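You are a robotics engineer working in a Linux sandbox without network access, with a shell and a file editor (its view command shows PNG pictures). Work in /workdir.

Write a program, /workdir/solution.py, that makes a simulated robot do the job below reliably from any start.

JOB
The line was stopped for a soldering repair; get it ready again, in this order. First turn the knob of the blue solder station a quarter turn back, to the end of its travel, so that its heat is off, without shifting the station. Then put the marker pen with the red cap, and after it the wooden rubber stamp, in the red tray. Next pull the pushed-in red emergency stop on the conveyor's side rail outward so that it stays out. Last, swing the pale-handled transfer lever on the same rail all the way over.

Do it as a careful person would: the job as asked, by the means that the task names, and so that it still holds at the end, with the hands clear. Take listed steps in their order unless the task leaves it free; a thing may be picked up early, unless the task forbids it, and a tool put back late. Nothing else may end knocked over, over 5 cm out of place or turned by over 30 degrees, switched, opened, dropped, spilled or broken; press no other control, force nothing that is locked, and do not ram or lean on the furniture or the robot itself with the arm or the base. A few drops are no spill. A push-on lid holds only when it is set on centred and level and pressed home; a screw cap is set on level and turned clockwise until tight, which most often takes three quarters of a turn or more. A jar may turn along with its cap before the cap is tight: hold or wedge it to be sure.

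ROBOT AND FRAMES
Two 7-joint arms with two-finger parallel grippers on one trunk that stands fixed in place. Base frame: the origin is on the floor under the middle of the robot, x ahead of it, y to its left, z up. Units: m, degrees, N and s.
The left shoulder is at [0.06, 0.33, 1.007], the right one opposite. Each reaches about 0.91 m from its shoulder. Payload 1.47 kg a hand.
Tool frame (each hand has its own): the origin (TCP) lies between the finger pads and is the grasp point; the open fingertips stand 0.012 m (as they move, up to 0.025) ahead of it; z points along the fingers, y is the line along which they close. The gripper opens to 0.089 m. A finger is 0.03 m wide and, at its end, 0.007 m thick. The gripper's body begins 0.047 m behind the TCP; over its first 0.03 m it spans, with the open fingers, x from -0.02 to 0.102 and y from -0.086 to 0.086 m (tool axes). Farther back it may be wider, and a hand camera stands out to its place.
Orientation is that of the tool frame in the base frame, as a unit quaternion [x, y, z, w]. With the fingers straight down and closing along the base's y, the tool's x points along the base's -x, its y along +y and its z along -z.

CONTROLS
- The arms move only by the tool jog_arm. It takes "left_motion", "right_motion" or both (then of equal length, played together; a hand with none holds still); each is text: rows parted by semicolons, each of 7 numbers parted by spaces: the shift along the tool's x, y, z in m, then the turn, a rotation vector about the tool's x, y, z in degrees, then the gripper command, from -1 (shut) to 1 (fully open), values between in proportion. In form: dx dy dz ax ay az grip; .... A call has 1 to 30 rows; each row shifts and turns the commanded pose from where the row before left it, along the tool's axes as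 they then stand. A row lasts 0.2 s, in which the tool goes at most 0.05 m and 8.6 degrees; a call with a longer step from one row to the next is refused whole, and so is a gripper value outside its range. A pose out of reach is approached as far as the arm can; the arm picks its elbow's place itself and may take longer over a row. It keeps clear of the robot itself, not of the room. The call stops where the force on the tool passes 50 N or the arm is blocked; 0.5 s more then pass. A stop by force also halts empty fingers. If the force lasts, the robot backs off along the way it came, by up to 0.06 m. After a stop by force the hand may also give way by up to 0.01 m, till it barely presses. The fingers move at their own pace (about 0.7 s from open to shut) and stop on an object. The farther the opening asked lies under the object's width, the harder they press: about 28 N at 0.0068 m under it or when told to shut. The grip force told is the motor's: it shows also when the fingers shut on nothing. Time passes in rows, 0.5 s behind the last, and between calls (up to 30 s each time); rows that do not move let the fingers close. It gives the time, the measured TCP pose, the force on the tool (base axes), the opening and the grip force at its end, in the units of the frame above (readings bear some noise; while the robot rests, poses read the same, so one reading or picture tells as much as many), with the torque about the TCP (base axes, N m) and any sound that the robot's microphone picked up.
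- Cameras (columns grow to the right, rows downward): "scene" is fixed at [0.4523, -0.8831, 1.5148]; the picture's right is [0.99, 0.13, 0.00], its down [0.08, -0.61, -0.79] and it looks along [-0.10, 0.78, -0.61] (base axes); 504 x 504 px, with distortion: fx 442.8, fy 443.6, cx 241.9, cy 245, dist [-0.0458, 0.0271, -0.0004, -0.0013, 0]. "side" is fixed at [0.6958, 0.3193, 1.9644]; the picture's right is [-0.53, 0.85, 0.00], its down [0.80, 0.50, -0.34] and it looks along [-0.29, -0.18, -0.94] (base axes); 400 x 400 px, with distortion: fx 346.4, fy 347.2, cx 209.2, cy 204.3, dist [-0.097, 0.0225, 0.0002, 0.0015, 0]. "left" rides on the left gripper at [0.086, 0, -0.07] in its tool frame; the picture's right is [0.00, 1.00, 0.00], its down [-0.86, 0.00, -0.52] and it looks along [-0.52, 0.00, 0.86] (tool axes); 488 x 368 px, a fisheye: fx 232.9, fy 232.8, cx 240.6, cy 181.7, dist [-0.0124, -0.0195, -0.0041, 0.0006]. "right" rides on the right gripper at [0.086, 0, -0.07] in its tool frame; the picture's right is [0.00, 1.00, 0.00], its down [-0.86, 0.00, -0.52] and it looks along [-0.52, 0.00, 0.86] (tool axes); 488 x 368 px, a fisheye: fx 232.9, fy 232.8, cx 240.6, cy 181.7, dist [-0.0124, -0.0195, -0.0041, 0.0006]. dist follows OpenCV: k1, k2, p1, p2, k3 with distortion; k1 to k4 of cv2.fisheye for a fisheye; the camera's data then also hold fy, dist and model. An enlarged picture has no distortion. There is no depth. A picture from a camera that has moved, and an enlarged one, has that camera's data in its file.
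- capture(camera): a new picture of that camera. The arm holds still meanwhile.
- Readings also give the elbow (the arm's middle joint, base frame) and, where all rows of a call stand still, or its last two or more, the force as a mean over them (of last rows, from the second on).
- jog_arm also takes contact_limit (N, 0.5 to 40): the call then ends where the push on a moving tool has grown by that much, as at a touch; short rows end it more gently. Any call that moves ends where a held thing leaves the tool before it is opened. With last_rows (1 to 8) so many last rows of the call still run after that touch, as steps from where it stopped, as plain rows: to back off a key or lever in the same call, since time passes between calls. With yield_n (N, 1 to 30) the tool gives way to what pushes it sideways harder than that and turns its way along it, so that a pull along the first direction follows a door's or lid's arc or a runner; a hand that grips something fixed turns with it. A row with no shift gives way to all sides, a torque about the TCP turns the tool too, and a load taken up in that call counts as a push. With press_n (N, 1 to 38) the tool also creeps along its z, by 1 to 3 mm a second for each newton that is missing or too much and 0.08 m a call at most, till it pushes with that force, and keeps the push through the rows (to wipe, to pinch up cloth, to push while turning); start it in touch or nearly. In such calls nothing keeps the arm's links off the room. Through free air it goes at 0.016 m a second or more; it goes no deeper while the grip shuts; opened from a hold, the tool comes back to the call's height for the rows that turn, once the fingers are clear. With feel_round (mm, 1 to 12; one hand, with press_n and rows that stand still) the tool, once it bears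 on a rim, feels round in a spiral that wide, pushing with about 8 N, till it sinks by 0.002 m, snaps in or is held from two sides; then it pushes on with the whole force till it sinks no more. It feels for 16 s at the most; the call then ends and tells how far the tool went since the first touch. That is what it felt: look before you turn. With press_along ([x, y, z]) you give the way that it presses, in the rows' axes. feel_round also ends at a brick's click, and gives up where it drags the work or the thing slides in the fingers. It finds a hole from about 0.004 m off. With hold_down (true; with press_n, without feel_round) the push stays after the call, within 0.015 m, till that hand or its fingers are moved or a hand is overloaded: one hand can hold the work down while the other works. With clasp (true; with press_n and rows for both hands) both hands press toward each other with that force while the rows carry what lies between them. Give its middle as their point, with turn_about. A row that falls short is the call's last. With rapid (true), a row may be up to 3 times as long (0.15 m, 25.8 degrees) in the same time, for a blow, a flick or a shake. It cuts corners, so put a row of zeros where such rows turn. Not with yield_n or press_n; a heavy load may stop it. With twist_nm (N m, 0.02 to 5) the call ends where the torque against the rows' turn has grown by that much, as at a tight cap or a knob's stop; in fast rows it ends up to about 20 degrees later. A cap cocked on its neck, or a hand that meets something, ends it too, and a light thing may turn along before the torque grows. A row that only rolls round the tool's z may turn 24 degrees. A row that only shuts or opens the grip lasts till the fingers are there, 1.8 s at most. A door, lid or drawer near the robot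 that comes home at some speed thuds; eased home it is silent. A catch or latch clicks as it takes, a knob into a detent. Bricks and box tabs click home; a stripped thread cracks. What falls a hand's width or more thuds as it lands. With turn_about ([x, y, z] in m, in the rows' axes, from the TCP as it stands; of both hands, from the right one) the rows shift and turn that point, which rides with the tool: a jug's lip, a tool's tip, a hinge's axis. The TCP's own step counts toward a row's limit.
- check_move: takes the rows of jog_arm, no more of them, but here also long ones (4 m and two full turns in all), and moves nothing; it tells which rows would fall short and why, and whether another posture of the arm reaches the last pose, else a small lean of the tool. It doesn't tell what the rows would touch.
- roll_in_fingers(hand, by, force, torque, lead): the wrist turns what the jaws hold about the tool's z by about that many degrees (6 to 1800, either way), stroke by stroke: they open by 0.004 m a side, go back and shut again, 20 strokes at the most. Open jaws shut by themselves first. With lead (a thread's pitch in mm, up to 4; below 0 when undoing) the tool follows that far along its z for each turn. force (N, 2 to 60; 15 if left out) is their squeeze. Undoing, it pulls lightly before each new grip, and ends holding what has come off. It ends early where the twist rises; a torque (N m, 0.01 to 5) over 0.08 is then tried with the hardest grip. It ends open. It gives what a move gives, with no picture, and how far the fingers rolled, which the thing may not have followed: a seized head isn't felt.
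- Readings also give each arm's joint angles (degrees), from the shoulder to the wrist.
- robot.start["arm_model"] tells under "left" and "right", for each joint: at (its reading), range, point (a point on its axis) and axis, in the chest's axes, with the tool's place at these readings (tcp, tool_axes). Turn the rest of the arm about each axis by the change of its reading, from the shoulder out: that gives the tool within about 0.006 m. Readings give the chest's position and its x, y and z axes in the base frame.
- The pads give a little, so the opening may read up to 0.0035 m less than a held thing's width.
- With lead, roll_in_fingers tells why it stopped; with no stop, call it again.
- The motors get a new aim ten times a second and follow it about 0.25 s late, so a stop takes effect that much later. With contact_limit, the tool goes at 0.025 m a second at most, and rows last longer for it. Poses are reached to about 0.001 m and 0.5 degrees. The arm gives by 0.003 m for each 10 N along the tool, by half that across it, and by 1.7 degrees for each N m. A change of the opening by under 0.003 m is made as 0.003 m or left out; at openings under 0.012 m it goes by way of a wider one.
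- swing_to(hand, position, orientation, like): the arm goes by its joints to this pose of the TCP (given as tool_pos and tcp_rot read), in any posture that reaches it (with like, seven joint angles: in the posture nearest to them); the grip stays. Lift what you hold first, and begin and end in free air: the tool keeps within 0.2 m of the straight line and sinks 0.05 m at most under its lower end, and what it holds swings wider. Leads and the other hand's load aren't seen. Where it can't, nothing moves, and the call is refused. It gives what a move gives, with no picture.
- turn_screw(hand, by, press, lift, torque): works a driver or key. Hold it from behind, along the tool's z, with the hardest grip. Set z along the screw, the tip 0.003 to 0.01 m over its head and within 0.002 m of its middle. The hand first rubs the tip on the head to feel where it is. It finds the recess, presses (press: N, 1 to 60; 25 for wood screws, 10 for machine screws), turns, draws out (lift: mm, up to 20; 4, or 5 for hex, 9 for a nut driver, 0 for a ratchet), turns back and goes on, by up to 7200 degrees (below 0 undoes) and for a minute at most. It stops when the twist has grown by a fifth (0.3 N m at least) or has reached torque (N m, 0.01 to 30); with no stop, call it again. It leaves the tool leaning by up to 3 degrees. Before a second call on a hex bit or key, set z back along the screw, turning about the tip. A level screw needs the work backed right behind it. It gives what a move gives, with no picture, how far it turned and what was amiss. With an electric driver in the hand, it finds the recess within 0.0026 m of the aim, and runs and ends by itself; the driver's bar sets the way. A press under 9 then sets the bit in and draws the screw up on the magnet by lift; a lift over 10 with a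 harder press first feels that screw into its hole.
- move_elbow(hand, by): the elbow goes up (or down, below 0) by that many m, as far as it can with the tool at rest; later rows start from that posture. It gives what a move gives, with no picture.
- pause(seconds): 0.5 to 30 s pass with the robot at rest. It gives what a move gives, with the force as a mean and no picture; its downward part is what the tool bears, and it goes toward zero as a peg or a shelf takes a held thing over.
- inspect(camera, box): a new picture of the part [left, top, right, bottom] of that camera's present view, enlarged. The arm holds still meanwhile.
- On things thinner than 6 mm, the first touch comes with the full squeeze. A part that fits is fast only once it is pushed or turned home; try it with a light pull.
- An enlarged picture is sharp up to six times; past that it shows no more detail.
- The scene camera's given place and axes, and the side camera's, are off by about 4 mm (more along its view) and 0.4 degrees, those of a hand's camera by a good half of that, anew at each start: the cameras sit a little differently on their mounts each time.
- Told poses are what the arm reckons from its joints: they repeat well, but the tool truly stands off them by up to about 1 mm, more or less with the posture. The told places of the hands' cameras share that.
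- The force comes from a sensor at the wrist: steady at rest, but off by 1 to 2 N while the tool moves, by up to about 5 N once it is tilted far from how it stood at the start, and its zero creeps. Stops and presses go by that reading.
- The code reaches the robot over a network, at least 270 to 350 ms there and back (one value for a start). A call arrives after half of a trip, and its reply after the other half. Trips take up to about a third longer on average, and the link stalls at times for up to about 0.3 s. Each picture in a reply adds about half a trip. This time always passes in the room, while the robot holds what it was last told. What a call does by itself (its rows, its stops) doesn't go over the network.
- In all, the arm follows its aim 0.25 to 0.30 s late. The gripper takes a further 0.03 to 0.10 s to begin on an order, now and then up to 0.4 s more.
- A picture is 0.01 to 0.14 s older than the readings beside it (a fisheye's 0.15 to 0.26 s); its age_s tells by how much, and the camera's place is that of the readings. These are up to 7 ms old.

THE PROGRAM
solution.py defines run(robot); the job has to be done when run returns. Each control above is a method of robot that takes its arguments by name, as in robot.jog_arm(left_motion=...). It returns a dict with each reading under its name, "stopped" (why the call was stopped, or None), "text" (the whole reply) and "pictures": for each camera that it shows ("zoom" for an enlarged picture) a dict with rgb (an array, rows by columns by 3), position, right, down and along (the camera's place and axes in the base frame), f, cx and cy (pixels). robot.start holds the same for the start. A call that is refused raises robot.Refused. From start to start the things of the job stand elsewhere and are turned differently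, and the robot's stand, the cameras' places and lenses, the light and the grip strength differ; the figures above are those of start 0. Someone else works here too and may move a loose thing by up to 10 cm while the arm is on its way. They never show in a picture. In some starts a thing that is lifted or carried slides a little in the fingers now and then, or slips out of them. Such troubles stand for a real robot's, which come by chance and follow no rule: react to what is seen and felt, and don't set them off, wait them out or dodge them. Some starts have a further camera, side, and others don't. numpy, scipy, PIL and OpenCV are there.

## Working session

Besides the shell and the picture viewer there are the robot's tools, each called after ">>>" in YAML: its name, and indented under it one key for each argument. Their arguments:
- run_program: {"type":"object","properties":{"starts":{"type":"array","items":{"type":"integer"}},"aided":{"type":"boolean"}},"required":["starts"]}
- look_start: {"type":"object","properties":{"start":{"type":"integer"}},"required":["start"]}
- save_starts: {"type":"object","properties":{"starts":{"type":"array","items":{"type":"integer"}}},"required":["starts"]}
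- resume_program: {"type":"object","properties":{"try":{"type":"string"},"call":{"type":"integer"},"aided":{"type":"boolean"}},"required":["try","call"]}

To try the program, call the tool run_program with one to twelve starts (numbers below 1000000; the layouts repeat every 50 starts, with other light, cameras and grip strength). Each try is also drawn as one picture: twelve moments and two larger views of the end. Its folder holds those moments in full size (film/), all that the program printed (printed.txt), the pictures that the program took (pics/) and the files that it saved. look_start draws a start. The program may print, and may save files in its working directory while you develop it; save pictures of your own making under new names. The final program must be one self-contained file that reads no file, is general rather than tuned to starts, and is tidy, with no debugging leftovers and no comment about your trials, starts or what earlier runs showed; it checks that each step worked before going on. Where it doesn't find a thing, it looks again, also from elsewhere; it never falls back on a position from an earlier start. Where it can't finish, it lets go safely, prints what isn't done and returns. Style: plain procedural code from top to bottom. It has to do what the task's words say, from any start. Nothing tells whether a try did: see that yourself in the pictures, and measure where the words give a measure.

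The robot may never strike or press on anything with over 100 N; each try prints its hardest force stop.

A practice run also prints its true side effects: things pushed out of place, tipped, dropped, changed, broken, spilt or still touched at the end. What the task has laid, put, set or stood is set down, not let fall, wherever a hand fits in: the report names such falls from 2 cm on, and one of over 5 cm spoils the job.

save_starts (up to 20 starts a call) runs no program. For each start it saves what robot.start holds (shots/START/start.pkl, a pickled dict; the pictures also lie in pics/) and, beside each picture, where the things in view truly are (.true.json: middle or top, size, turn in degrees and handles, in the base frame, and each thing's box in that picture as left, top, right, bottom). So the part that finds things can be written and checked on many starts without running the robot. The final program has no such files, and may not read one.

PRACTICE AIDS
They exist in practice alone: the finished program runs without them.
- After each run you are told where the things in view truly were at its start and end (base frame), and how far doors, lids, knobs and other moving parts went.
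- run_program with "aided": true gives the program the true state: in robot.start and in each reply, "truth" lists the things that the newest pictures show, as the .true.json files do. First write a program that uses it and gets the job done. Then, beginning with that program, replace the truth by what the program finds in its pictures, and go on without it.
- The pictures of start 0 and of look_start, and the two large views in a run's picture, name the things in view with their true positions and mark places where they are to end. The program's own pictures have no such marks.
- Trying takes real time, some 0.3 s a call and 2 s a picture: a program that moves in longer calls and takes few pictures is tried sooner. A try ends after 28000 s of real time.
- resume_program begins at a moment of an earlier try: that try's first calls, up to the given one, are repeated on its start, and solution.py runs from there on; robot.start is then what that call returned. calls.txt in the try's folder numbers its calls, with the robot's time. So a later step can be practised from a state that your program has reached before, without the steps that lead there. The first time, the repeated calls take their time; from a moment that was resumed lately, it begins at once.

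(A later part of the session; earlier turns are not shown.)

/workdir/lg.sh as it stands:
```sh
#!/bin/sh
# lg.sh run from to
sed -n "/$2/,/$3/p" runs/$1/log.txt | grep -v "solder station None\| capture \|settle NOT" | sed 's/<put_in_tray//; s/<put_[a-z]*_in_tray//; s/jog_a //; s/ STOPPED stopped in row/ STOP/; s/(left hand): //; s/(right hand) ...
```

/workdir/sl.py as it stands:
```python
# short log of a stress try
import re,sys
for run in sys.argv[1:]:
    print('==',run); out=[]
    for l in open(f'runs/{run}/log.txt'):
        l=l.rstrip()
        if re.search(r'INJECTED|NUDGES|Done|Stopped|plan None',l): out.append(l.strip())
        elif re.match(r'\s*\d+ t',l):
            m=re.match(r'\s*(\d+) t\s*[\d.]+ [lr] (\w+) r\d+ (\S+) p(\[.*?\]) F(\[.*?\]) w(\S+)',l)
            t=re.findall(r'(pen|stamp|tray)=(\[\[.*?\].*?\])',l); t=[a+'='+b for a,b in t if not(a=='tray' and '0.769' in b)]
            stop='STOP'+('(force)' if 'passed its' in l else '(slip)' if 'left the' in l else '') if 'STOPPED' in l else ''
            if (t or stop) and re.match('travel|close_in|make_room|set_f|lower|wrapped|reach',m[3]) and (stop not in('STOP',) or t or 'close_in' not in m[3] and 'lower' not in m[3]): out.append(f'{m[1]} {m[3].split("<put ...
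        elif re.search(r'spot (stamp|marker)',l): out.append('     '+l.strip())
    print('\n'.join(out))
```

>>> run_program:
  starts: [0,2,3,5,6,7,9,11,13,15]
  aided: true

```text
start 0: the program ran to its end; ended at 180 s after 79 calls; force stops 0; side effects: transfer valve lever was not taken as far as it goes; picture: runs/012_start0/film.png
truly, at the start (base frame, m): solder station heat knob middle [0.48, 0.528, 0.793], turned to 90.0 degrees (shut 0.0, open 270.0); marker pen middle [0.534, 0.295, 0.774], turned 163.0 degrees; red reject tray top [0.807, 0.266, 0.769], turned 82.0 degrees; rubber stamp middle [0.484, 0.13, 0.803], turned 78.0 degrees; emergency stop middle [0.35, -0.43, 0.774], slid to 0.012 (shut 0.0, open 0.012); transfer lever middle [0.338, -0.21, 0.822], turned to 0.0 degrees (shut 0.0, open 50.0); solder station middle [0.562, 0.48, 0.833], turned -90.0 degrees
truly, at the end (base frame, m): solder station heat knob middle [0.48, 0.528, 0.793], turned to 90.0 degrees (shut 0.0, open 270.0); marker pen middle [0.809, 0.254, 0.777], turned 131.0 degrees; red reject tray top [0.807, 0.266, 0.769], turned 82.0 degrees; rubber stamp middle [0.822, 0.297, 0.785], turned -100.0 degrees; emergency stop middle [0.35, -0.43, 0.774], slid to 0.012 (shut 0.0, open 0.012); transfer lever middle [0.338, -0.21, 0.822], turned to 0.0 degrees (shut 0.0, open 50.0); solder station middle [0.562, 0.48, 0.833], turned -90.0 degrees; red reject tray middle [0.807, 0.266, 0.79], turned 82.0 degrees; small axial fan middle [0.62, 0.87, 0.843], turned 110.0 degrees
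truly, parts that move: solder station heat knob turns from 0 (shut) to 270 (open) degrees: 90 at the start, 90 to 90 on the way, 90 at the end; emergency stop slides from 0 (shut) to 12 (open) mm: 12 at the start, 12 to 12 on the way, 12 at the end; transfer lever turns from 0 (shut) to 50 (open) degrees: 0 at the start, 0 to 0 on the way, 0 at the end

start 2: the program ran to its end; ended at 167 s after 74 calls; force stops 0; side effects: transfer valve lever was not taken as far as it goes; picture: runs/012_start2/film.png
truly, at the start (base frame, m): solder station heat knob middle [0.43, 0.528, 0.793], turned to 90.0 degrees (shut 0.0, open 270.0); marker pen middle [0.368, 0.127, 0.774], turned 124.0 degrees; red reject tray top [0.853, 0.193, 0.769], turned -141.0 degrees; rubber stamp middle [0.496, 0.169, 0.803], turned 6.0 degrees; emergency stop middle [0.3, -0.43, 0.774], slid to 0.012 (shut 0.0, open 0.012); transfer lever middle [0.288, -0.21, 0.822], turned to 0.0 degrees (shut 0.0, open 50.0); solder station middle [0.512, 0.48, 0.833], turned -90.0 degrees
truly, at the end (base frame, m): solder station heat knob middle [0.43, 0.528, 0.793], turned to 90.0 degrees (shut 0.0, open 270.0); marker pen middle [0.843, 0.188, 0.778], turned 179.0 degrees; red reject tray top [0.853, 0.193, 0.769], turned -141.0 degrees; rubber stamp middle [0.85, 0.238, 0.792], turned 42.0 degrees; emergency stop middle [0.3, -0.43, 0.774], slid to 0.012 (shut 0.0, open 0.012); transfer lever middle [0.288, -0.21, 0.822], turned to 0.0 degrees (shut 0.0, open 50.0); solder station middle [0.512, 0.48, 0.833], turned -90.0 degrees; small axial fan middle [0.57, 0.87, 0.843], turned 110.0 degrees
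truly, parts that move: solder station heat knob turns from 0 (shut) to 270 (open) degrees: 90 at the start, 90 to 90 on the way, 90 at the end; emergency stop slides from 0 (shut) to 12 (open) mm: 12 at the start, 12 to 12 on the way, 12 at the end; transfer lever turns from 0 (shut) to 50 (open) degrees: 0 at the start, 0 to 0 on the way, 0 at the end

start 3: the program ran to its end; ended at 184 s after 79 calls; force stops 0; side effects: transfer valve lever was not taken as far as it goes; picture: runs/012_start3/film.png
truly, at the start (base frame, m): solder station heat knob middle [0.431, 0.578, 0.793], turned to 90.0 degrees (shut 0.0, open 270.0); marker pen middle [0.455, 0.273, 0.774], turned -157.0 degrees; red reject tray top [0.716, 0.492, 0.769], turned -19.0 degrees; rubber stamp middle [0.511, 0.114, 0.803], turned 138.0 degrees; emergency stop middle [0.3, -0.38, 0.774], slid to 0.012 (shut 0.0, open 0.012); transfer lever middle [0.288, -0.16, 0.822], turned to 0.0 degrees (shut 0.0, open 50.0); solder station middle [0.512, 0.53, 0.833], turned -90.0 degrees
truly, at the end (base frame, m): solder station heat knob middle [0.431, 0.578, 0.793], turned to 90.0 degrees (shut 0.0, open 270.0); marker pen middle [0.715, 0.475, 0.778], turned -180.0 degrees; red reject tray top [0.718, 0.495, 0.769], turned -19.0 degrees; rubber stamp middle [0.706, 0.521, 0.785], turned 89.0 degrees; emergency stop middle [0.3, -0.38, 0.774], slid to 0.012 (shut 0.0, open 0.012); transfer lever middle [0.288, -0.16, 0.822], turned to 0.0 degrees (shut 0.0, open 50.0); solder station middle [0.512, 0.53, 0.833], turned -90.0 degrees; red reject tray middle [0.718, 0.495, 0.79], turned -19.0 degrees
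truly, parts that move: solder station heat knob turns from 0 (shut) to 270 (open) degrees: 90 at the start, 90 to 90 on the way, 90 at the end; emergency stop slides from 0 (shut) to 12 (open) mm: 12 at the start, 12 to 12 on the way, 12 at the end; transfer lever turns from 0 (shut) to 50 (open) degrees: 0 at the start, 0 to 0 on the way, 0 at the end; fan impeller turns from 0 (shut) to 360 (open) degrees: -0 at the start, -0 to -0 on the way, -0 at the end

start 5: the program ran to its end; ended at 191 s after 89 calls; force stops 0; side effects: transfer valve lever was not taken as far as it goes; picture: runs/012_start5/film.png
truly, at the start (base frame, m): solder station heat knob middle [0.38, 0.528, 0.793], turned to 90.0 degrees (shut 0.0, open 270.0); marker pen middle [0.46, 0.165, 0.774], turned -6.0 degrees; red reject tray top [0.668, 0.093, 0.769], turned 155.0 degrees; rubber stamp middle [0.5, 0.053, 0.803], turned 60.0 degrees; emergency stop middle [0.25, -0.43, 0.774], slid to 0.012 (shut 0.0, open 0.012); transfer lever middle [0.238, -0.21, 0.822], turned to 0.0 degrees (shut 0.0, open 50.0); red reject tray middle [0.668, 0.093, 0.79], turned 155.0 degrees; solder station middle [0.462, 0.48, 0.833], turned -90.0 degrees
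truly, at the end (base frame, m): solder station heat knob middle [0.38, 0.528, 0.793], turned to 90.0 degrees (shut 0.0, open 270.0); marker pen middle [0.661, 0.069, 0.777], turned -4.0 degrees; red reject tray top [0.67, 0.092, 0.769], turned 156.0 degrees; rubber stamp middle [0.651, 0.114, 0.789], turned 37.0 degrees; emergency stop middle [0.25, -0.43, 0.774], slid to 0.012 (shut 0.0, open 0.012); transfer lever middle [0.238, -0.21, 0.822], turned to 0.0 degrees (shut 0.0, open 50.0); solder station middle [0.462, 0.48, 0.833], turned -90.0 degrees
truly, parts that move: solder station heat knob turns from 0 (shut) to 270 (open) degrees: 90 at the start, 90 to 90 on the way, 90 at the end; emergency stop slides from 0 (shut) to 12 (open) mm: 12 at the start, 12 to 12 on the way, 12 at the end; transfer lever turns from 0 (shut) to 50 (open) degrees: 0 at the start, 0 to 0 on the way, 0 at the end

start 6: the program ran to its end; ended at 85 s after 41 calls; force stops 0; side effects: qc stamp was dropped, not set down; transfer valve lever was not taken as far as it goes; rubber stamp was let fall 6 cm into its place; picture: runs/012_start6/film.png
truly, at the start (base frame, m): solder station heat knob middle [0.381, 0.478, 0.793], turned to 90.0 degrees (shut 0.0, open 270.0); marker pen middle [0.398, 0.263, 0.774], turned 179.0 degrees; red reject tray top [0.805, 0.14, 0.769], turned -162.0 degrees; rubber stamp middle [0.697, -0.021, 0.803], turned -54.0 degrees; emergency stop middle [0.25, -0.48, 0.774], slid to 0.012 (shut 0.0, open 0.012); transfer lever middle [0.238, -0.26, 0.822], turned to 0.0 degrees (shut 0.0, open 50.0); solder station middle [0.462, 0.43, 0.833], turned -90.0 degrees
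truly, at the end (base frame, m): solder station heat knob middle [0.381, 0.478, 0.793], turned to 90.0 degrees (shut 0.0, open 270.0); marker pen middle [0.802, 0.159, 0.777], turned 163.0 degrees; red reject tray top [0.805, 0.14, 0.769], turned -162.0 degrees; rubber stamp middle [0.785, 0.17, 0.793], turned -50.0 degrees; emergency stop middle [0.25, -0.48, 0.774], slid to 0.012 (shut 0.0, open 0.012); transfer lever middle [0.238, -0.26, 0.822], turned to 0.0 degrees (shut 0.0, open 50.0); solder station middle [0.462, 0.43, 0.833], turned -90.0 degrees; red reject tray middle [0.805, 0.14, 0.79], turned -162.0 degrees
truly, parts that move: solder station heat knob turns from 0 (shut) to 270 (open) degrees: 90 at the start, 90 to 90 on the way, 90 at the end; emergency stop slides from 0 (shut) to 12 (open) mm: 12 at the start, 12 to 12 on the way, 12 at the end; transfer lever turns from 0 (shut) to 50 (open) degrees: 0 at the start, 0 to 0 on the way, 0 at the end; fan impeller turns from 0 (shut) to 360 (open) degrees: -0 at the start, -0 to -0 on the way, -0 at the end
Stopped: the hand has no way to bring the stamp into the tray.

start 7: the program ran to its end; ended at 172 s after 77 calls; force stops 0; side effects: transfer valve lever was not taken as far as it goes; picture: runs/012_start7/film.png
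truly, at the start (base frame, m): solder station heat knob middle [0.381, 0.478, 0.793], turned to 90.0 degrees (shut 0.0, open 270.0); marker pen middle [0.416, 0.154, 0.774], turned 4.0 degrees; red reject tray top [0.617, 0.113, 0.769], turned -62.0 degrees; rubber stamp middle [0.43, -0.001, 0.803], turned -8.0 degrees; emergency stop middle [0.25, -0.48, 0.774], slid to 0.012 (shut 0.0, open 0.012); transfer lever middle [0.238, -0.26, 0.822], turned to 0.0 degrees (shut 0.0, open 50.0); red reject tray middle [0.617, 0.113, 0.79], turned -62.0 degrees
truly, at the end (base frame, m): solder station heat knob middle [0.381, 0.478, 0.793], turned to 90.0 degrees (shut 0.0, open 270.0); marker pen middle [0.606, 0.108, 0.778], turned -42.0 degrees; red reject tray top [0.617, 0.113, 0.769], turned -62.0 degrees; rubber stamp middle [0.631, 0.147, 0.785], turned 24.0 degrees; emergency stop middle [0.25, -0.48, 0.774], slid to 0.012 (shut 0.0, open 0.012); transfer lever middle [0.238, -0.26, 0.822], turned to 0.0 degrees (shut 0.0, open 50.0); solder station middle [0.462, 0.43, 0.833], turned -90.0 degrees; small axial fan middle [0.52, 0.82, 0.843], turned 110.0 degrees; fan impeller middle [0.52, 0.82, 0.811], turned to -0.0 degrees (shut 0.0, open 360.0)
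truly, parts that move: solder station heat knob turns from 0 (shut) to 270 (open) degrees: 90 at the start, 90 to 90 on the way, 90 at the end; emergency stop slides from 0 (shut) to 12 (open) mm: 12 at the start, 12 to 12 on the way, 12 at the end; transfer lever turns from 0 (shut) to 50 (open) degrees: 0 at the start, 0 to 0 on the way, 0 at the end; fan impeller turns from 0 (shut) to 360 (open) degrees: -0 at the start, -0 to -0 on the way, -0 at the end

start 9: the program ran to its end; ended at 186 s after 82 calls; force stops 0; side effects: transfer valve lever was not taken as far as it goes; picture: runs/012_start9/film.png
truly, at the start (base frame, m): solder station heat knob middle [0.43, 0.528, 0.793], turned to 90.0 degrees (shut 0.0, open 270.0); marker pen middle [0.449, 0.215, 0.774], turned -31.0 degrees; red reject tray top [0.668, 0.177, 0.769], turned -83.0 degrees; rubber stamp middle [0.496, 0.105, 0.803], turned 77.0 degrees; emergency stop middle [0.3, -0.43, 0.774], slid to 0.012 (shut 0.0, open 0.012); transfer lever middle [0.288, -0.21, 0.822], turned to 0.0 degrees (shut 0.0, open 50.0); red reject tray middle [0.668, 0.177, 0.79], turned -83.0 degrees; solder station middle [0.512, 0.48, 0.833], turned -90.0 degrees
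truly, at the end (base frame, m): solder station heat knob middle [0.43, 0.528, 0.793], turned to 90.0 degrees (shut 0.0, open 270.0); marker pen middle [0.67, 0.161, 0.778], turned -43.0 degrees; red reject tray top [0.668, 0.177, 0.769], turned -83.0 degrees; rubber stamp middle [0.678, 0.222, 0.785], turned 7.0 degrees; emergency stop middle [0.3, -0.43, 0.774], slid to 0.012 (shut 0.0, open 0.012); transfer lever middle [0.288, -0.21, 0.822], turned to 0.0 degrees (shut 0.0, open 50.0); solder station middle [0.512, 0.48, 0.833], turned -90.0 degrees; red reject tray middle [0.668, 0.177, 0.79], turned -83.0 degrees; small axial fan middle [0.57, 0.87, 0.843], turned 110.0 degrees
truly, parts that move: solder station heat knob turns from 0 (shut) to 270 (open) degrees: 90 at the start, 90 to 90 on the way, 90 at the end; emergency stop slides from 0 (shut) to 12 (open) mm: 12 at the start, 12 to 12 on the way, 12 at the end; transfer lever turns from 0 (shut) to 50 (open) degrees: 0 at the start, 0 to 0 on the way, 0 at the end

start 11: the program ran to its end; ended at 172 s after 74 calls; force stops 0; side effects: transfer valve lever was not taken as far as it goes; picture: runs/012_start11/film.png
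truly, at the start (base frame, m): solder station heat knob middle [0.431, 0.528, 0.793], turned to 90.0 degrees (shut 0.0, open 270.0); marker pen middle [0.487, 0.239, 0.774], turned -141.0 degrees; red reject tray top [0.722, 0.326, 0.769], turned 34.0 degrees; rubber stamp middle [0.62, 0.167, 0.803], turned -6.0 degrees; emergency stop middle [0.3, -0.43, 0.774], slid to 0.012 (shut 0.0, open 0.012); transfer lever middle [0.288, -0.21, 0.822], turned to 0.0 degrees (shut 0.0, open 50.0); solder station middle [0.512, 0.48, 0.833], turned -90.0 degrees
truly, at the end (base frame, m): marker pen middle [0.703, 0.344, 0.777], turned -122.0 degrees; red reject tray top [0.722, 0.326, 0.769], turned 35.0 degrees; rubber stamp middle [0.768, 0.339, 0.785], turned 124.0 degrees; emergency stop middle [0.3, -0.43, 0.774], slid to 0.012 (shut 0.0, open 0.012); transfer lever middle [0.288, -0.21, 0.822], turned to 0.0 degrees (shut 0.0, open 50.0); solder station middle [0.512, 0.48, 0.833], turned -90.0 degrees; red reject tray middle [0.722, 0.326, 0.79], turned 35.0 degrees; small axial fan middle [0.57, 0.87, 0.843], turned 110.0 degrees
truly, parts that move: solder station heat knob turns from 0 (shut) to 270 (open) degrees: 90 at the start, 90 to 90 on the way, 90 at the end; emergency stop slides from 0 (shut) to 12 (open) mm: 12 at the start, 12 to 12 on the way, 12 at the end; transfer lever turns from 0 (shut) to 50 (open) degrees: 0 at the start, 0 to 0 on the way, 0 at the end

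start 13: the program ran to its end; ended at 119 s after 57 calls; force stops 0; side effects: qc stamp was dropped, not set down; transfer valve lever was not taken as far as it goes; rubber stamp was let fall 7 cm into its place; picture: runs/012_start13/film.png
truly, at the start (base frame, m): solder station heat knob middle [0.38, 0.528, 0.793], turned to 90.0 degrees (shut 0.0, open 270.0); marker pen middle [0.427, 0.27, 0.774], turned -7.0 degrees; red reject tray top [0.729, 0.378, 0.769], turned 166.0 degrees; rubber stamp middle [0.502, 0.177, 0.803], turned 93.0 degrees; emergency stop middle [0.25, -0.43, 0.774], slid to 0.012 (shut 0.0, open 0.012); transfer lever middle [0.238, -0.21, 0.822], turned to 0.0 degrees (shut 0.0, open 50.0); solder station middle [0.462, 0.48, 0.833], turned -90.0 degrees; red reject tray middle [0.729, 0.378, 0.79], turned 166.0 degrees
truly, at the end (base frame, m): solder station heat knob middle [0.38, 0.528, 0.793], turned to 90.0 degrees (shut 0.0, open 270.0); marker pen middle [0.735, 0.376, 0.777], turned 8.0 degrees; red reject tray top [0.729, 0.378, 0.769], turned 166.0 degrees; rubber stamp middle [0.691, 0.439, 0.792], turned 165.0 degrees; emergency stop middle [0.25, -0.43, 0.774], slid to 0.012 (shut 0.0, open 0.012); transfer lever middle [0.238, -0.21, 0.822], turned to 0.0 degrees (shut 0.0, open 50.0); solder station middle [0.462, 0.48, 0.833], turned -90.0 degrees; red reject tray middle [0.729, 0.378, 0.79], turned 166.0 degrees
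truly, parts that move: solder station heat knob turns from 0 (shut) to 270 (open) degrees: 90 at the start, 90 to 90 on the way, 90 at the end; emergency stop slides from 0 (shut) to 12 (open) mm: 12 at the start, 12 to 12 on the way, 12 at the end; transfer lever turns from 0 (shut) to 50 (open) degrees: 0 at the start, 0 to 0 on the way, 0 at the end

start 15: the program crashed; ended at 188 s after 101 calls; force stops 0; side effects: qc stamp was dropped, not set down; transfer valve lever was not taken as far as it goes; rubber stamp was let fall 7 cm into its place; picture: runs/012_start15/film.png
truly, at the start (base frame, m): solder station heat knob middle [0.43, 0.478, 0.793], turned to 90.0 degrees (shut 0.0, open 270.0); marker pen middle [0.368, 0.179, 0.774], turned -84.0 degrees; red reject tray top [0.723, 0.149, 0.769], turned 113.0 degrees; rubber stamp middle [0.422, 0.037, 0.803], turned -69.0 degrees; emergency stop middle [0.3, -0.48, 0.774], slid to 0.012 (shut 0.0, open 0.012); transfer lever middle [0.288, -0.26, 0.822], turned to 0.0 degrees (shut 0.0, open 50.0)
truly, at the end (base frame, m): solder station heat knob middle [0.43, 0.478, 0.793], turned to 90.0 degrees (shut 0.0, open 270.0); marker pen middle [0.712, 0.142, 0.778], turned -47.0 degrees; red reject tray top [0.723, 0.149, 0.769], turned 113.0 degrees; rubber stamp middle [0.589, 0.126, 0.803], turned 3.0 degrees; emergency stop middle [0.3, -0.48, 0.774], slid to 0.012 (shut 0.0, open 0.012); transfer lever middle [0.288, -0.26, 0.822], turned to 0.0 degrees (shut 0.0, open 50.0); red reject tray middle [0.723, 0.149, 0.79], turned 113.0 degrees; solder station middle [0.512, 0.43, 0.833], turned -90.0 degrees
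truly, parts that move: solder station heat knob turns from 0 (shut) to 270 (open) degrees: 90 at the start, 90 to 90 on the way, 90 at the end; emergency stop slides from 0 (shut) to 12 (open) mm: 12 at the start, 12 to 12 on the way, 12 at the end; transfer lever turns from 0 (shut) to 50 (open) degrees: 0 at the start, 0 to 0 on the way, 0 at the end
Stopped: the stamp doesn't stay in the hand or in the tray.
Traceback (most recent call last):
  File "solution.py", line 1356, in run
    put_stamp_in_tray(rig)
    ~~~~~~~~~~~~~~~~~^^^^^
  File "solution.py", line 1031, in put_stamp_in_tray
    put_in_tray(rig, "stamp")
    ~~~~~~~~~~~^^^^^^^^^^^^^^
  File "solution.py", line 1018, in put_in_tray
    raise RuntimeError(f"the {name} doesn't stay in the hand or in the tray")
RuntimeError: the stamp doesn't stay in the hand or in the tray

During handling of the above exception, another exception occurred:

Traceback (most recent call last):
  File "solution.py", line 1360, in run
    stand_down(rig)
    ~~~~~~~~~~^^^^^
  File "solution.py", line 1160, in stand_down
    withdraw(rig, hand, 0.2)
    ~~~~~~~~^^^^^^^^^^^^^^^^
  File "solution.py", line 763, in withdraw
    reach(rig, hand, drawn_up(rig, hand, rig.aim[hand], height))
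    ~~~~~^^^^^^^^^^^^^^^^^^^^^^^^^^^^^^^^^^^^^^^^^^^^^^^^^^^^^^^
  File "solution.py", line 745, in reach
    require(length(goal[0] - rig.aim[hand][0]) < 0.015, f"the {hand} arm can't get where it should")
    ~~~~~~~^^^^^^^^^^^^^^^^^^^^^^^^^^^^^^^^^^^^^^^^^^^^^^^^^^^^^^^^^^^^^^^^^^^^^^^^^^^^^^^^^^^^^^^^^
  File "solution.py", line 683, in require
    raise RuntimeError(trouble)
RuntimeError: the left arm can't get where it should
```

```bash
cd /workdir && grep -l "left the tool" runs/0{07,08,09,10}*/log.txt; grep -h "left the tool" runs/0{07,08,09,10}*/log.txt | sed 's/J\[[^]]*\]//; s/STOPPED stopped in//; s/(left hand).*TRUTH/ /' | cut -c1-230; cat runs/011_start7/printed.txt; tail -3 runs/011_start7/calls.txt | cut -c1-200; python sl.py 012_start6 012_start15 | cut -c1-190
```

```text
runs/010_start19/log.txt
runs/010_start56/log.txt
runs/010_start57/log.txt
 37 t 78.2 l jog_a r24 travel<deliver<put_in_tray p[0.5806, 0.2035, 0.8909] F[-0.1, -0.1, -0.4] w0.0000   row 6   pen=[[0.584, 0.196, 0.775], 103.0, 108]
 61 t128.2 l jog_a r24 travel<deliver<put_in_tray p[0.4675, -0.003, 0.8979] F[0.0, -0.2, 0.4] w0.0000   row 5   stamp=[[0.465, -0.005, 0.803], 129.0, 0]
 71 t149.4 l jog_a r24 travel<deliver<put_in_tray p[0.6987, 0.1683, 0.8981] F[0.2, -0.1, 0.3] w0.0000   row 16   stamp=[[0.608, 0.188, 0.781], -135.0, 90]
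 31 t 72.1 l jog_a r25 travel<deliver<put_in_tray p[0.6056, 0.1962, 0.8938] F[0.0, 0.5, 0.0] w0.0000   row 15   pen=[[0.558, 0.213, 0.774], 171.0, 0]
 31 t 71.1 l jog_a r16 travel<deliver<put_in_tray p[0.5675, 0.1149, 0.8879] F[0.2, -0.1, 0.2] w0.0000   row 12   pen=[[0.438, 0.037, 0.774], -33.0, 18] stamp=[[0.428, -0.002, 0.803], -9.0, 0]
Stopped: the hand has no way to bring the stamp into the tray.
88 168.0 s jog_arm
89 169.5 s jog_arm
90 170.8 s jog_arm
== 012_start6
     spot marker [0.3991 0.2643 0.774 ] yaw 179.0 err [1.1 1.3] like 0.90
     spot stamp [ 0.701  -0.0198  0.765 ] yaw -57.0 err [4.  1.2] like 0.94
     spot marker None
     spot stamp None
     spot marker [0.3982 0.2638 0.774 ] yaw 179.0 err [0.2 0.8] like 0.92
     spot stamp None
17 close_in<pick p[0.3911, 0.2644, 0.7924] w0.0405 STOP tray=[[0.805, 0.14, 0.79], -162.0, 0]
19 set_fingers<pick p[0.391, 0.2644, 0.7959] w0.0167  pen=[[0.398, 0.265, 0.774], 179.0, 0]
20 travel<deliver p[0.786, 0.1369, 0.8655] w0.0167  pen=[[0.794, 0.135, 0.844], 159.0, 0]
22 lower<deliver p[0.7864, 0.1407, 0.8071] w0.0167  pen=[[0.794, 0.139, 0.786], 158.0, 0]
23 lower<deliver p[0.7868, 0.1405, 0.7994] w0.0167  pen=[[0.794, 0.138, 0.778], 158.0, 0] tray=[[0.805, 0.14, 0.79], -161.0, 0]
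24 set_fingers<let_go p[0.786, 0.14, 0.7971] w0.0296  tray=[[0.805, 0.14, 0.79], -162.0, 0]
     spot marker [0.7946 0.1388 0.7779] yaw 159.0 err [0.6 0.8] like 0.91
Done: marker
     spot stamp [ 0.6987 -0.0189  0.7649] yaw -57.0 err [1.7 2.1] like 0.93
32 set_fingers<pick p[0.6949, -0.0184, 0.8281] w0.0315  stamp=[[0.697, -0.02, 0.804], -55.0, 0]
INJECTED DROP at row 8
33 travel<deliver p[0.802, 0.1128, 0.8972] w0.0441  pen=[[0.802, 0.159, 0.777], 163.0, 54] stamp=[[0.785, 0.17, 0.793], -50.0, 97]
     spot marker [0.8418 0.148  0.7779] yaw -18.5 err [ 39.8 -11. ] like 0.91
     spot stamp None
     spot stamp [0.7508 0.1839 0.7989] yaw 1.0 LYING err [-34.2  13.9] like 0.86
plan None
plan None
plan None
plan None
plan None
nudges NUDGES 0
Stopped: the hand has no way to bring the stamp into the tray.
== 012_start15
     spot marker [0.3693 0.1791 0.774 ] yaw -84.5 err [1.3 0.1] like 0.94
     spot stamp None
     spot stamp None
     spot stamp None
     spot stamp [0.423  0.0366 0.765 ] yaw -68.0 err [ 1.  -0.4] like 0.92
     spot marker [0.3683 0.1794 0.774 ] yaw -84.0 err [0.3 0.4] like 0.92
     spot stamp None
15 set_fingers<pick p[0.3682, 0.1812, 0.7922] w0.0168  pen=[[0.367, 0.179, 0.774], -84.0, 1]
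16 travel<deliver p[0.7236, 0.1812, 0.862] w0.0168  pen=[[0.725, 0.179, 0.844], -19.0, 1]
18 reach<withdraw<deliver p[0.724, 0.1809, 0.9343] w0.0164  pen=[[0.725, 0.179, 0.916], -19.0, 1]
20 travel<deliver p[0.7115, 0.144, 0.862] w0.0164  pen=[[0.712, 0.141, 0.844], -47.0, 1]
22 lower<deliver p[0.7118, 0.1448, 0.8041] w0.0164  pen=[[0.712, 0.142, 0.786], -47.0, 1]
23 lower<deliver p[0.7119, 0.1452, 0.7963] w0.0164 STOP pen=[[0.712, 0.143, 0.778], -47.0, 1]
24 set_fingers<let_go p[0.7119, 0.1452, 0.7963] w0.0296  pen=[[0.712, 0.142, 0.778], -47.0, 0]
     spot marker [0.711  0.1451 0.7781] yaw -47.5 err [-1.   3.1] like 0.90
Done: marker
     spot marker None
     spot stamp [0.4219 0.0364 0.7651] yaw -67.0 err [-0.1 -0.6] like 0.93
33 set_fingers<pick p[0.4169, 0.0504, 0.7959] w0.0320  stamp=[[0.422, 0.037, 0.804], -69.0, 0]
INJECTED DROP at row 10
34 travel<deliver p[0.5181, 0.0987, 0.8661] w0.0428  stamp=[[0.52, 0.082, 0.804], -34.0, 1]
35 set_fingers<let_go p[0.5181, 0.0983, 0.8666] w0.0428  stamp=[[0.52, 0.082, 0.803], -34.0, 0]
     spot stamp [0.5199 0.0822 0.765 ] yaw -35.5 err [-0.1  0.2] like 0.96
     spot stamp [0.52   0.0819 0.765 ] yaw -34.5 err [ 0.  -0.1] like 0.94
44 set_fingers<pick p[0.5082, 0.0894, 0.7966] w0.0320  stamp=[[0.519, 0.081, 0.804], -35.0, 0]
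INJECTED DROP at row 7
45 travel<deliver p[0.5672, 0.1194, 0.8666] w0.0428  stamp=[[0.535, 0.098, 0.803], -16.0, 0]
     spot stamp [0.5358 0.0986 0.7649] yaw -16.5 err [0.8 0.6] like 0.99
     spot stamp [0.5352 0.098  0.7649] yaw -14.5 err [ 0.2 -0. ] like 0.93
55 set_fingers<pick p[0.521, 0.1024, 0.7963] w0.0320  stamp=[[0.535, 0.098, 0.804], -17.0, 0]
INJECTED DROP at row 9
56 travel<deliver p[0.6395, 0.1589, 0.8667] w0.0428  stamp=[[0.589, 0.126, 0.803], 3.0, 0]
     spot stamp [0.5896 0.1268 0.7648] yaw 3.0 err [0.6 0.8] like 0.96
     spot stamp [0.5901 0.1268 0.7648] yaw 3.5 err [1.1 0.8] like 0.95
     spot stamp [0.5899 0.1263 0.7648] yaw 3.0 err [0.9 0.3] like 0.95
     spot stamp [0.59   0.1262 0.7648] yaw 4.0 err [1.  0.2] like 0.94
     spot stamp [0.5891 0.1259 0.7648] yaw 3.5 err [ 0.1 -0.1] like 0.95
     spot stamp [0.5894 0.1266 0.7648] yaw 2.5 err [0.4 0.6] like 0.95
     spot stamp [0.5895 0.1266 0.7648] yaw 3.5 err [0.5 0.6] like 0.95
     spot stamp [0.5893 0.1264 0.7648] yaw 4.0 err [0.3 0.4] like 0.94
     spot stamp [0.5893 0.1263 0.7648] yaw 3.0 err [0.3 0.3] like 0.95
     spot stamp [0.5895 0.1264 0.7648] yaw 3.0 err [0.5 0.4] like 0.95
     spot stamp [0.5889 0.1261 0.7648] yaw 3.5 err [-0.1  0.1] like 0.95
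     spot stamp [0.5895 0.1258 0.7648] yaw 4.0 err [ 0.5 -0.2] like 0.96
     spot stamp [0.5897 0.1264 0.7648] yaw 3.5 err [0.7 0.4] like 0.96
     spot stamp [0.5894 0.1264 0.7648] yaw 3.0 err [0.4 0.4] like 0.95
     spot stamp [0.5897 0.1263 0.7648] yaw 3.0 err [0.7 0.3] like 0.95
     spot stamp [0.5895 0.1263 0.7648] yaw 3.0 err [0.5 0.3] like 0.95
     spot stamp [0.5893 0.1261 0.7648] yaw 4.0 err [0.3 0.1] like 0.96
     spot stamp [0.5895 0.1261 0.7648] yaw 3.5 err [0.5 0.1] like 0.95
     spot stamp [0.5889 0.126  0.7648] yaw 3.5 err [-0.1 -0. ] like 0.95
Stopped: the stamp doesn't stay in the hand or in the tray.grep: runs/007*/log.txt: No such file or directory
grep: runs/008*/log.txt: No such file or directory
grep: runs/009*/log.txt: No such file or directory
grep: runs/007*/log.txt: No such file or directory
grep: runs/008*/log.txt: No such file or directory
grep: runs/009*/log.txt: No such file or directory
```

```bash
cd /workdir && ./lg.sh 012_start15 "^ 57" "^ 72" j | grep -v "confirm \(solder\|marker\|tray\)" | cut -c1-230; echo; tail -12 runs/012_start15/log.txt | cut -c1-300; grep -A3 "^ 17" runs/012_start15/log.txt | cut -c1-200
```

```text
 57 t123.1 l r2 set_fingers<let_go p[0.6394, 0.159, 0.8667] F[-0.2, 0.4, 0.1] w0.0428 J[175, -61, -116, 83, 86, -76, -77]
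 58 t124.6 l r3 reach<withdraw p[0.6074, 0.1433, 0.9151] F[-0.2, 0.3, 0.8] w0.0428 J[174, -56, -111, 87, 90, -80, -76]
       spot stamp [0.5896 0.1268 0.7648] yaw 3.0 err [0.6 0.8] like 0.96
       plan w31/55 tilt 10 twist 6 at [0.7331 0.187  0.8328] in tray [ 0.0304 -0.0232  0.0679]
 60 t128.3 l r9 travel<pick p[0.5831, 0.1269, 0.9399] F[-0.3, 0.4, 0.2] w0.0548 J[175, -67, -94, 71, 92, -95, -85]
       spot stamp [0.5901 0.1268 0.7648] yaw 3.5 err [1.1 0.8] like 0.95
       plan w31/55 tilt 0 twist 4 at [0.7153 0.2006 0.8328] in tray [ 0.05  -0.012  0.068]
 62 t131.2 l r7 travel<pick p[0.5834, 0.1293, 0.9266] F[0.0, 0.5, 0.1] w0.0548 J[175, -70, -93, 67, 94, -95, -88]
       spot stamp [0.5899 0.1263 0.7648] yaw 3.0 err [0.9 0.3] like 0.95
       plan w31/55 tilt 0 twist 4 at [0.716  0.1998 0.8328] in tray [ 0.05  -0.012  0.068]
 64 t133.9 l r6 travel<pick p[0.5829, 0.1298, 0.9289] F[0.1, 0.4, 0.0] w0.0548 J[176, -70, -93, 66, 95, -95, -88]
       spot stamp [0.59   0.1262 0.7648] yaw 4.0 err [1.  0.2] like 0.94
       plan w31/55 tilt 10 twist 6 at [0.7334 0.1852 0.8328] in tray [ 0.0304 -0.0232  0.0679]
 66 t136.7 l r4 travel<pick p[0.582, 0.129, 0.9172] F[-0.1, 0.4, 0.0] w0.0548 J[175, -71, -93, 66, 95, -94, -87]
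       spot stamp [0.5891 0.1259 0.7648] yaw 3.5 err [ 0.1 -0.1] like 0.95
       plan w31/55 tilt 10 twist 6 at [0.7334 0.1848 0.8328] in tray [ 0.0304 -0.0232  0.0679]
 68 t139.6 l r4 travel<pick p[0.5794, 0.1285, 0.9204] F[0.0, 0.9, 0.0] w0.0548 J[175, -70, -92, 66, 96, -95, -88]
       spot stamp [0.5894 0.1266 0.7648] yaw 2.5 err [0.4 0.6] like 0.95
       plan w31/55 tilt 0 twist 5 at [0.7157 0.1983 0.8328] in tray [ 0.05  -0.012  0.068]
 70 t142.6 l r5 travel<pick p[0.5795, 0.1278, 0.9167] F[0.0, 0.2, -0.1] w0.0548 J[175, -71, -92, 65, 96, -95, -88]
       spot stamp [0.5895 0.1266 0.7648] yaw 3.5 err [0.5 0.6] like 0.95
       plan w31/55 tilt 10 twist 6 at [0.7336 0.1849 0.8328] in tray [ 0.0304 -0.0232  0.0679]
 72 t145.5 l r4 travel<pick p[0.5778, 0.1279, 0.9199] F[-0.2, 0.4, 0.3] w0.0548 J[175, -71, -92, 65, 96, -95, -88]

 98 capture look<find<put_in_tray
       confirm solder station None like 0.87
       spot solder station None
       confirm tray [0.7249 0.1472 0.7648] yaw 113.2 err [ 1.9 -1.8] like 0.96
       confirm marker [0.7124 0.1433 0.7778] yaw -46.6 err [0.4 1.3] like 0.89
       spot stamp [0.5889 0.126  0.7648] yaw 3.5 err [-0.1 -0. ] like 0.95
Stopped: the stamp doesn't stay in the hand or in the tray.
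 99 t185.8 l jog_a r2 set_fingers<stand_down p[0.5723, 0.1258, 0.9147] F[0.0, 0.5, 0.2] w0.0700 J[176, -71, -93, 64, 98, -95, -88]
100 t186.8 l jog_a r2 reach<withdraw<stand_down p[0.57, 0.1257, 0.9227] F[0.0, 0.5, -0.1] w0.0700 J[175, -70, -92, 65, 99, -95, -87]
       settle NOT ARRIVED by [  5.537    4.1594 -42.1414] [-0.1 -0.4  0.1]
101 t188.2 l jog_a r2 reach<withdraw<stand_down p[0.5675, 0.1255, 0.9328] F[0.0, 0.4, 0.2] w0.0700 J[175, -68, -94, 65, 102, -95, -88]
       settle NOT ARRIVED by [  3.037    3.9594 -32.0414] [-0.1 -0.4  0.1]
 17 capture look<deliver<put_in_tray
       look IN HAND off by (tool axes) [ 1.5  1.4 -0. ] yaw -19 vs -19.0 tilt 1
       confirm tray None like 0.60
 18 t 39.2 l jog_a r3 reach<withdraw<deliver p[0.724, 0.1809, 0.9343] F[0.3, 0.0, -0.6] w0.0164 J[20, 50, -17, 50, 13, 82, -11] TRUTH pen=[[0.725, 0.179, 0.916], -19.0, 1]
```

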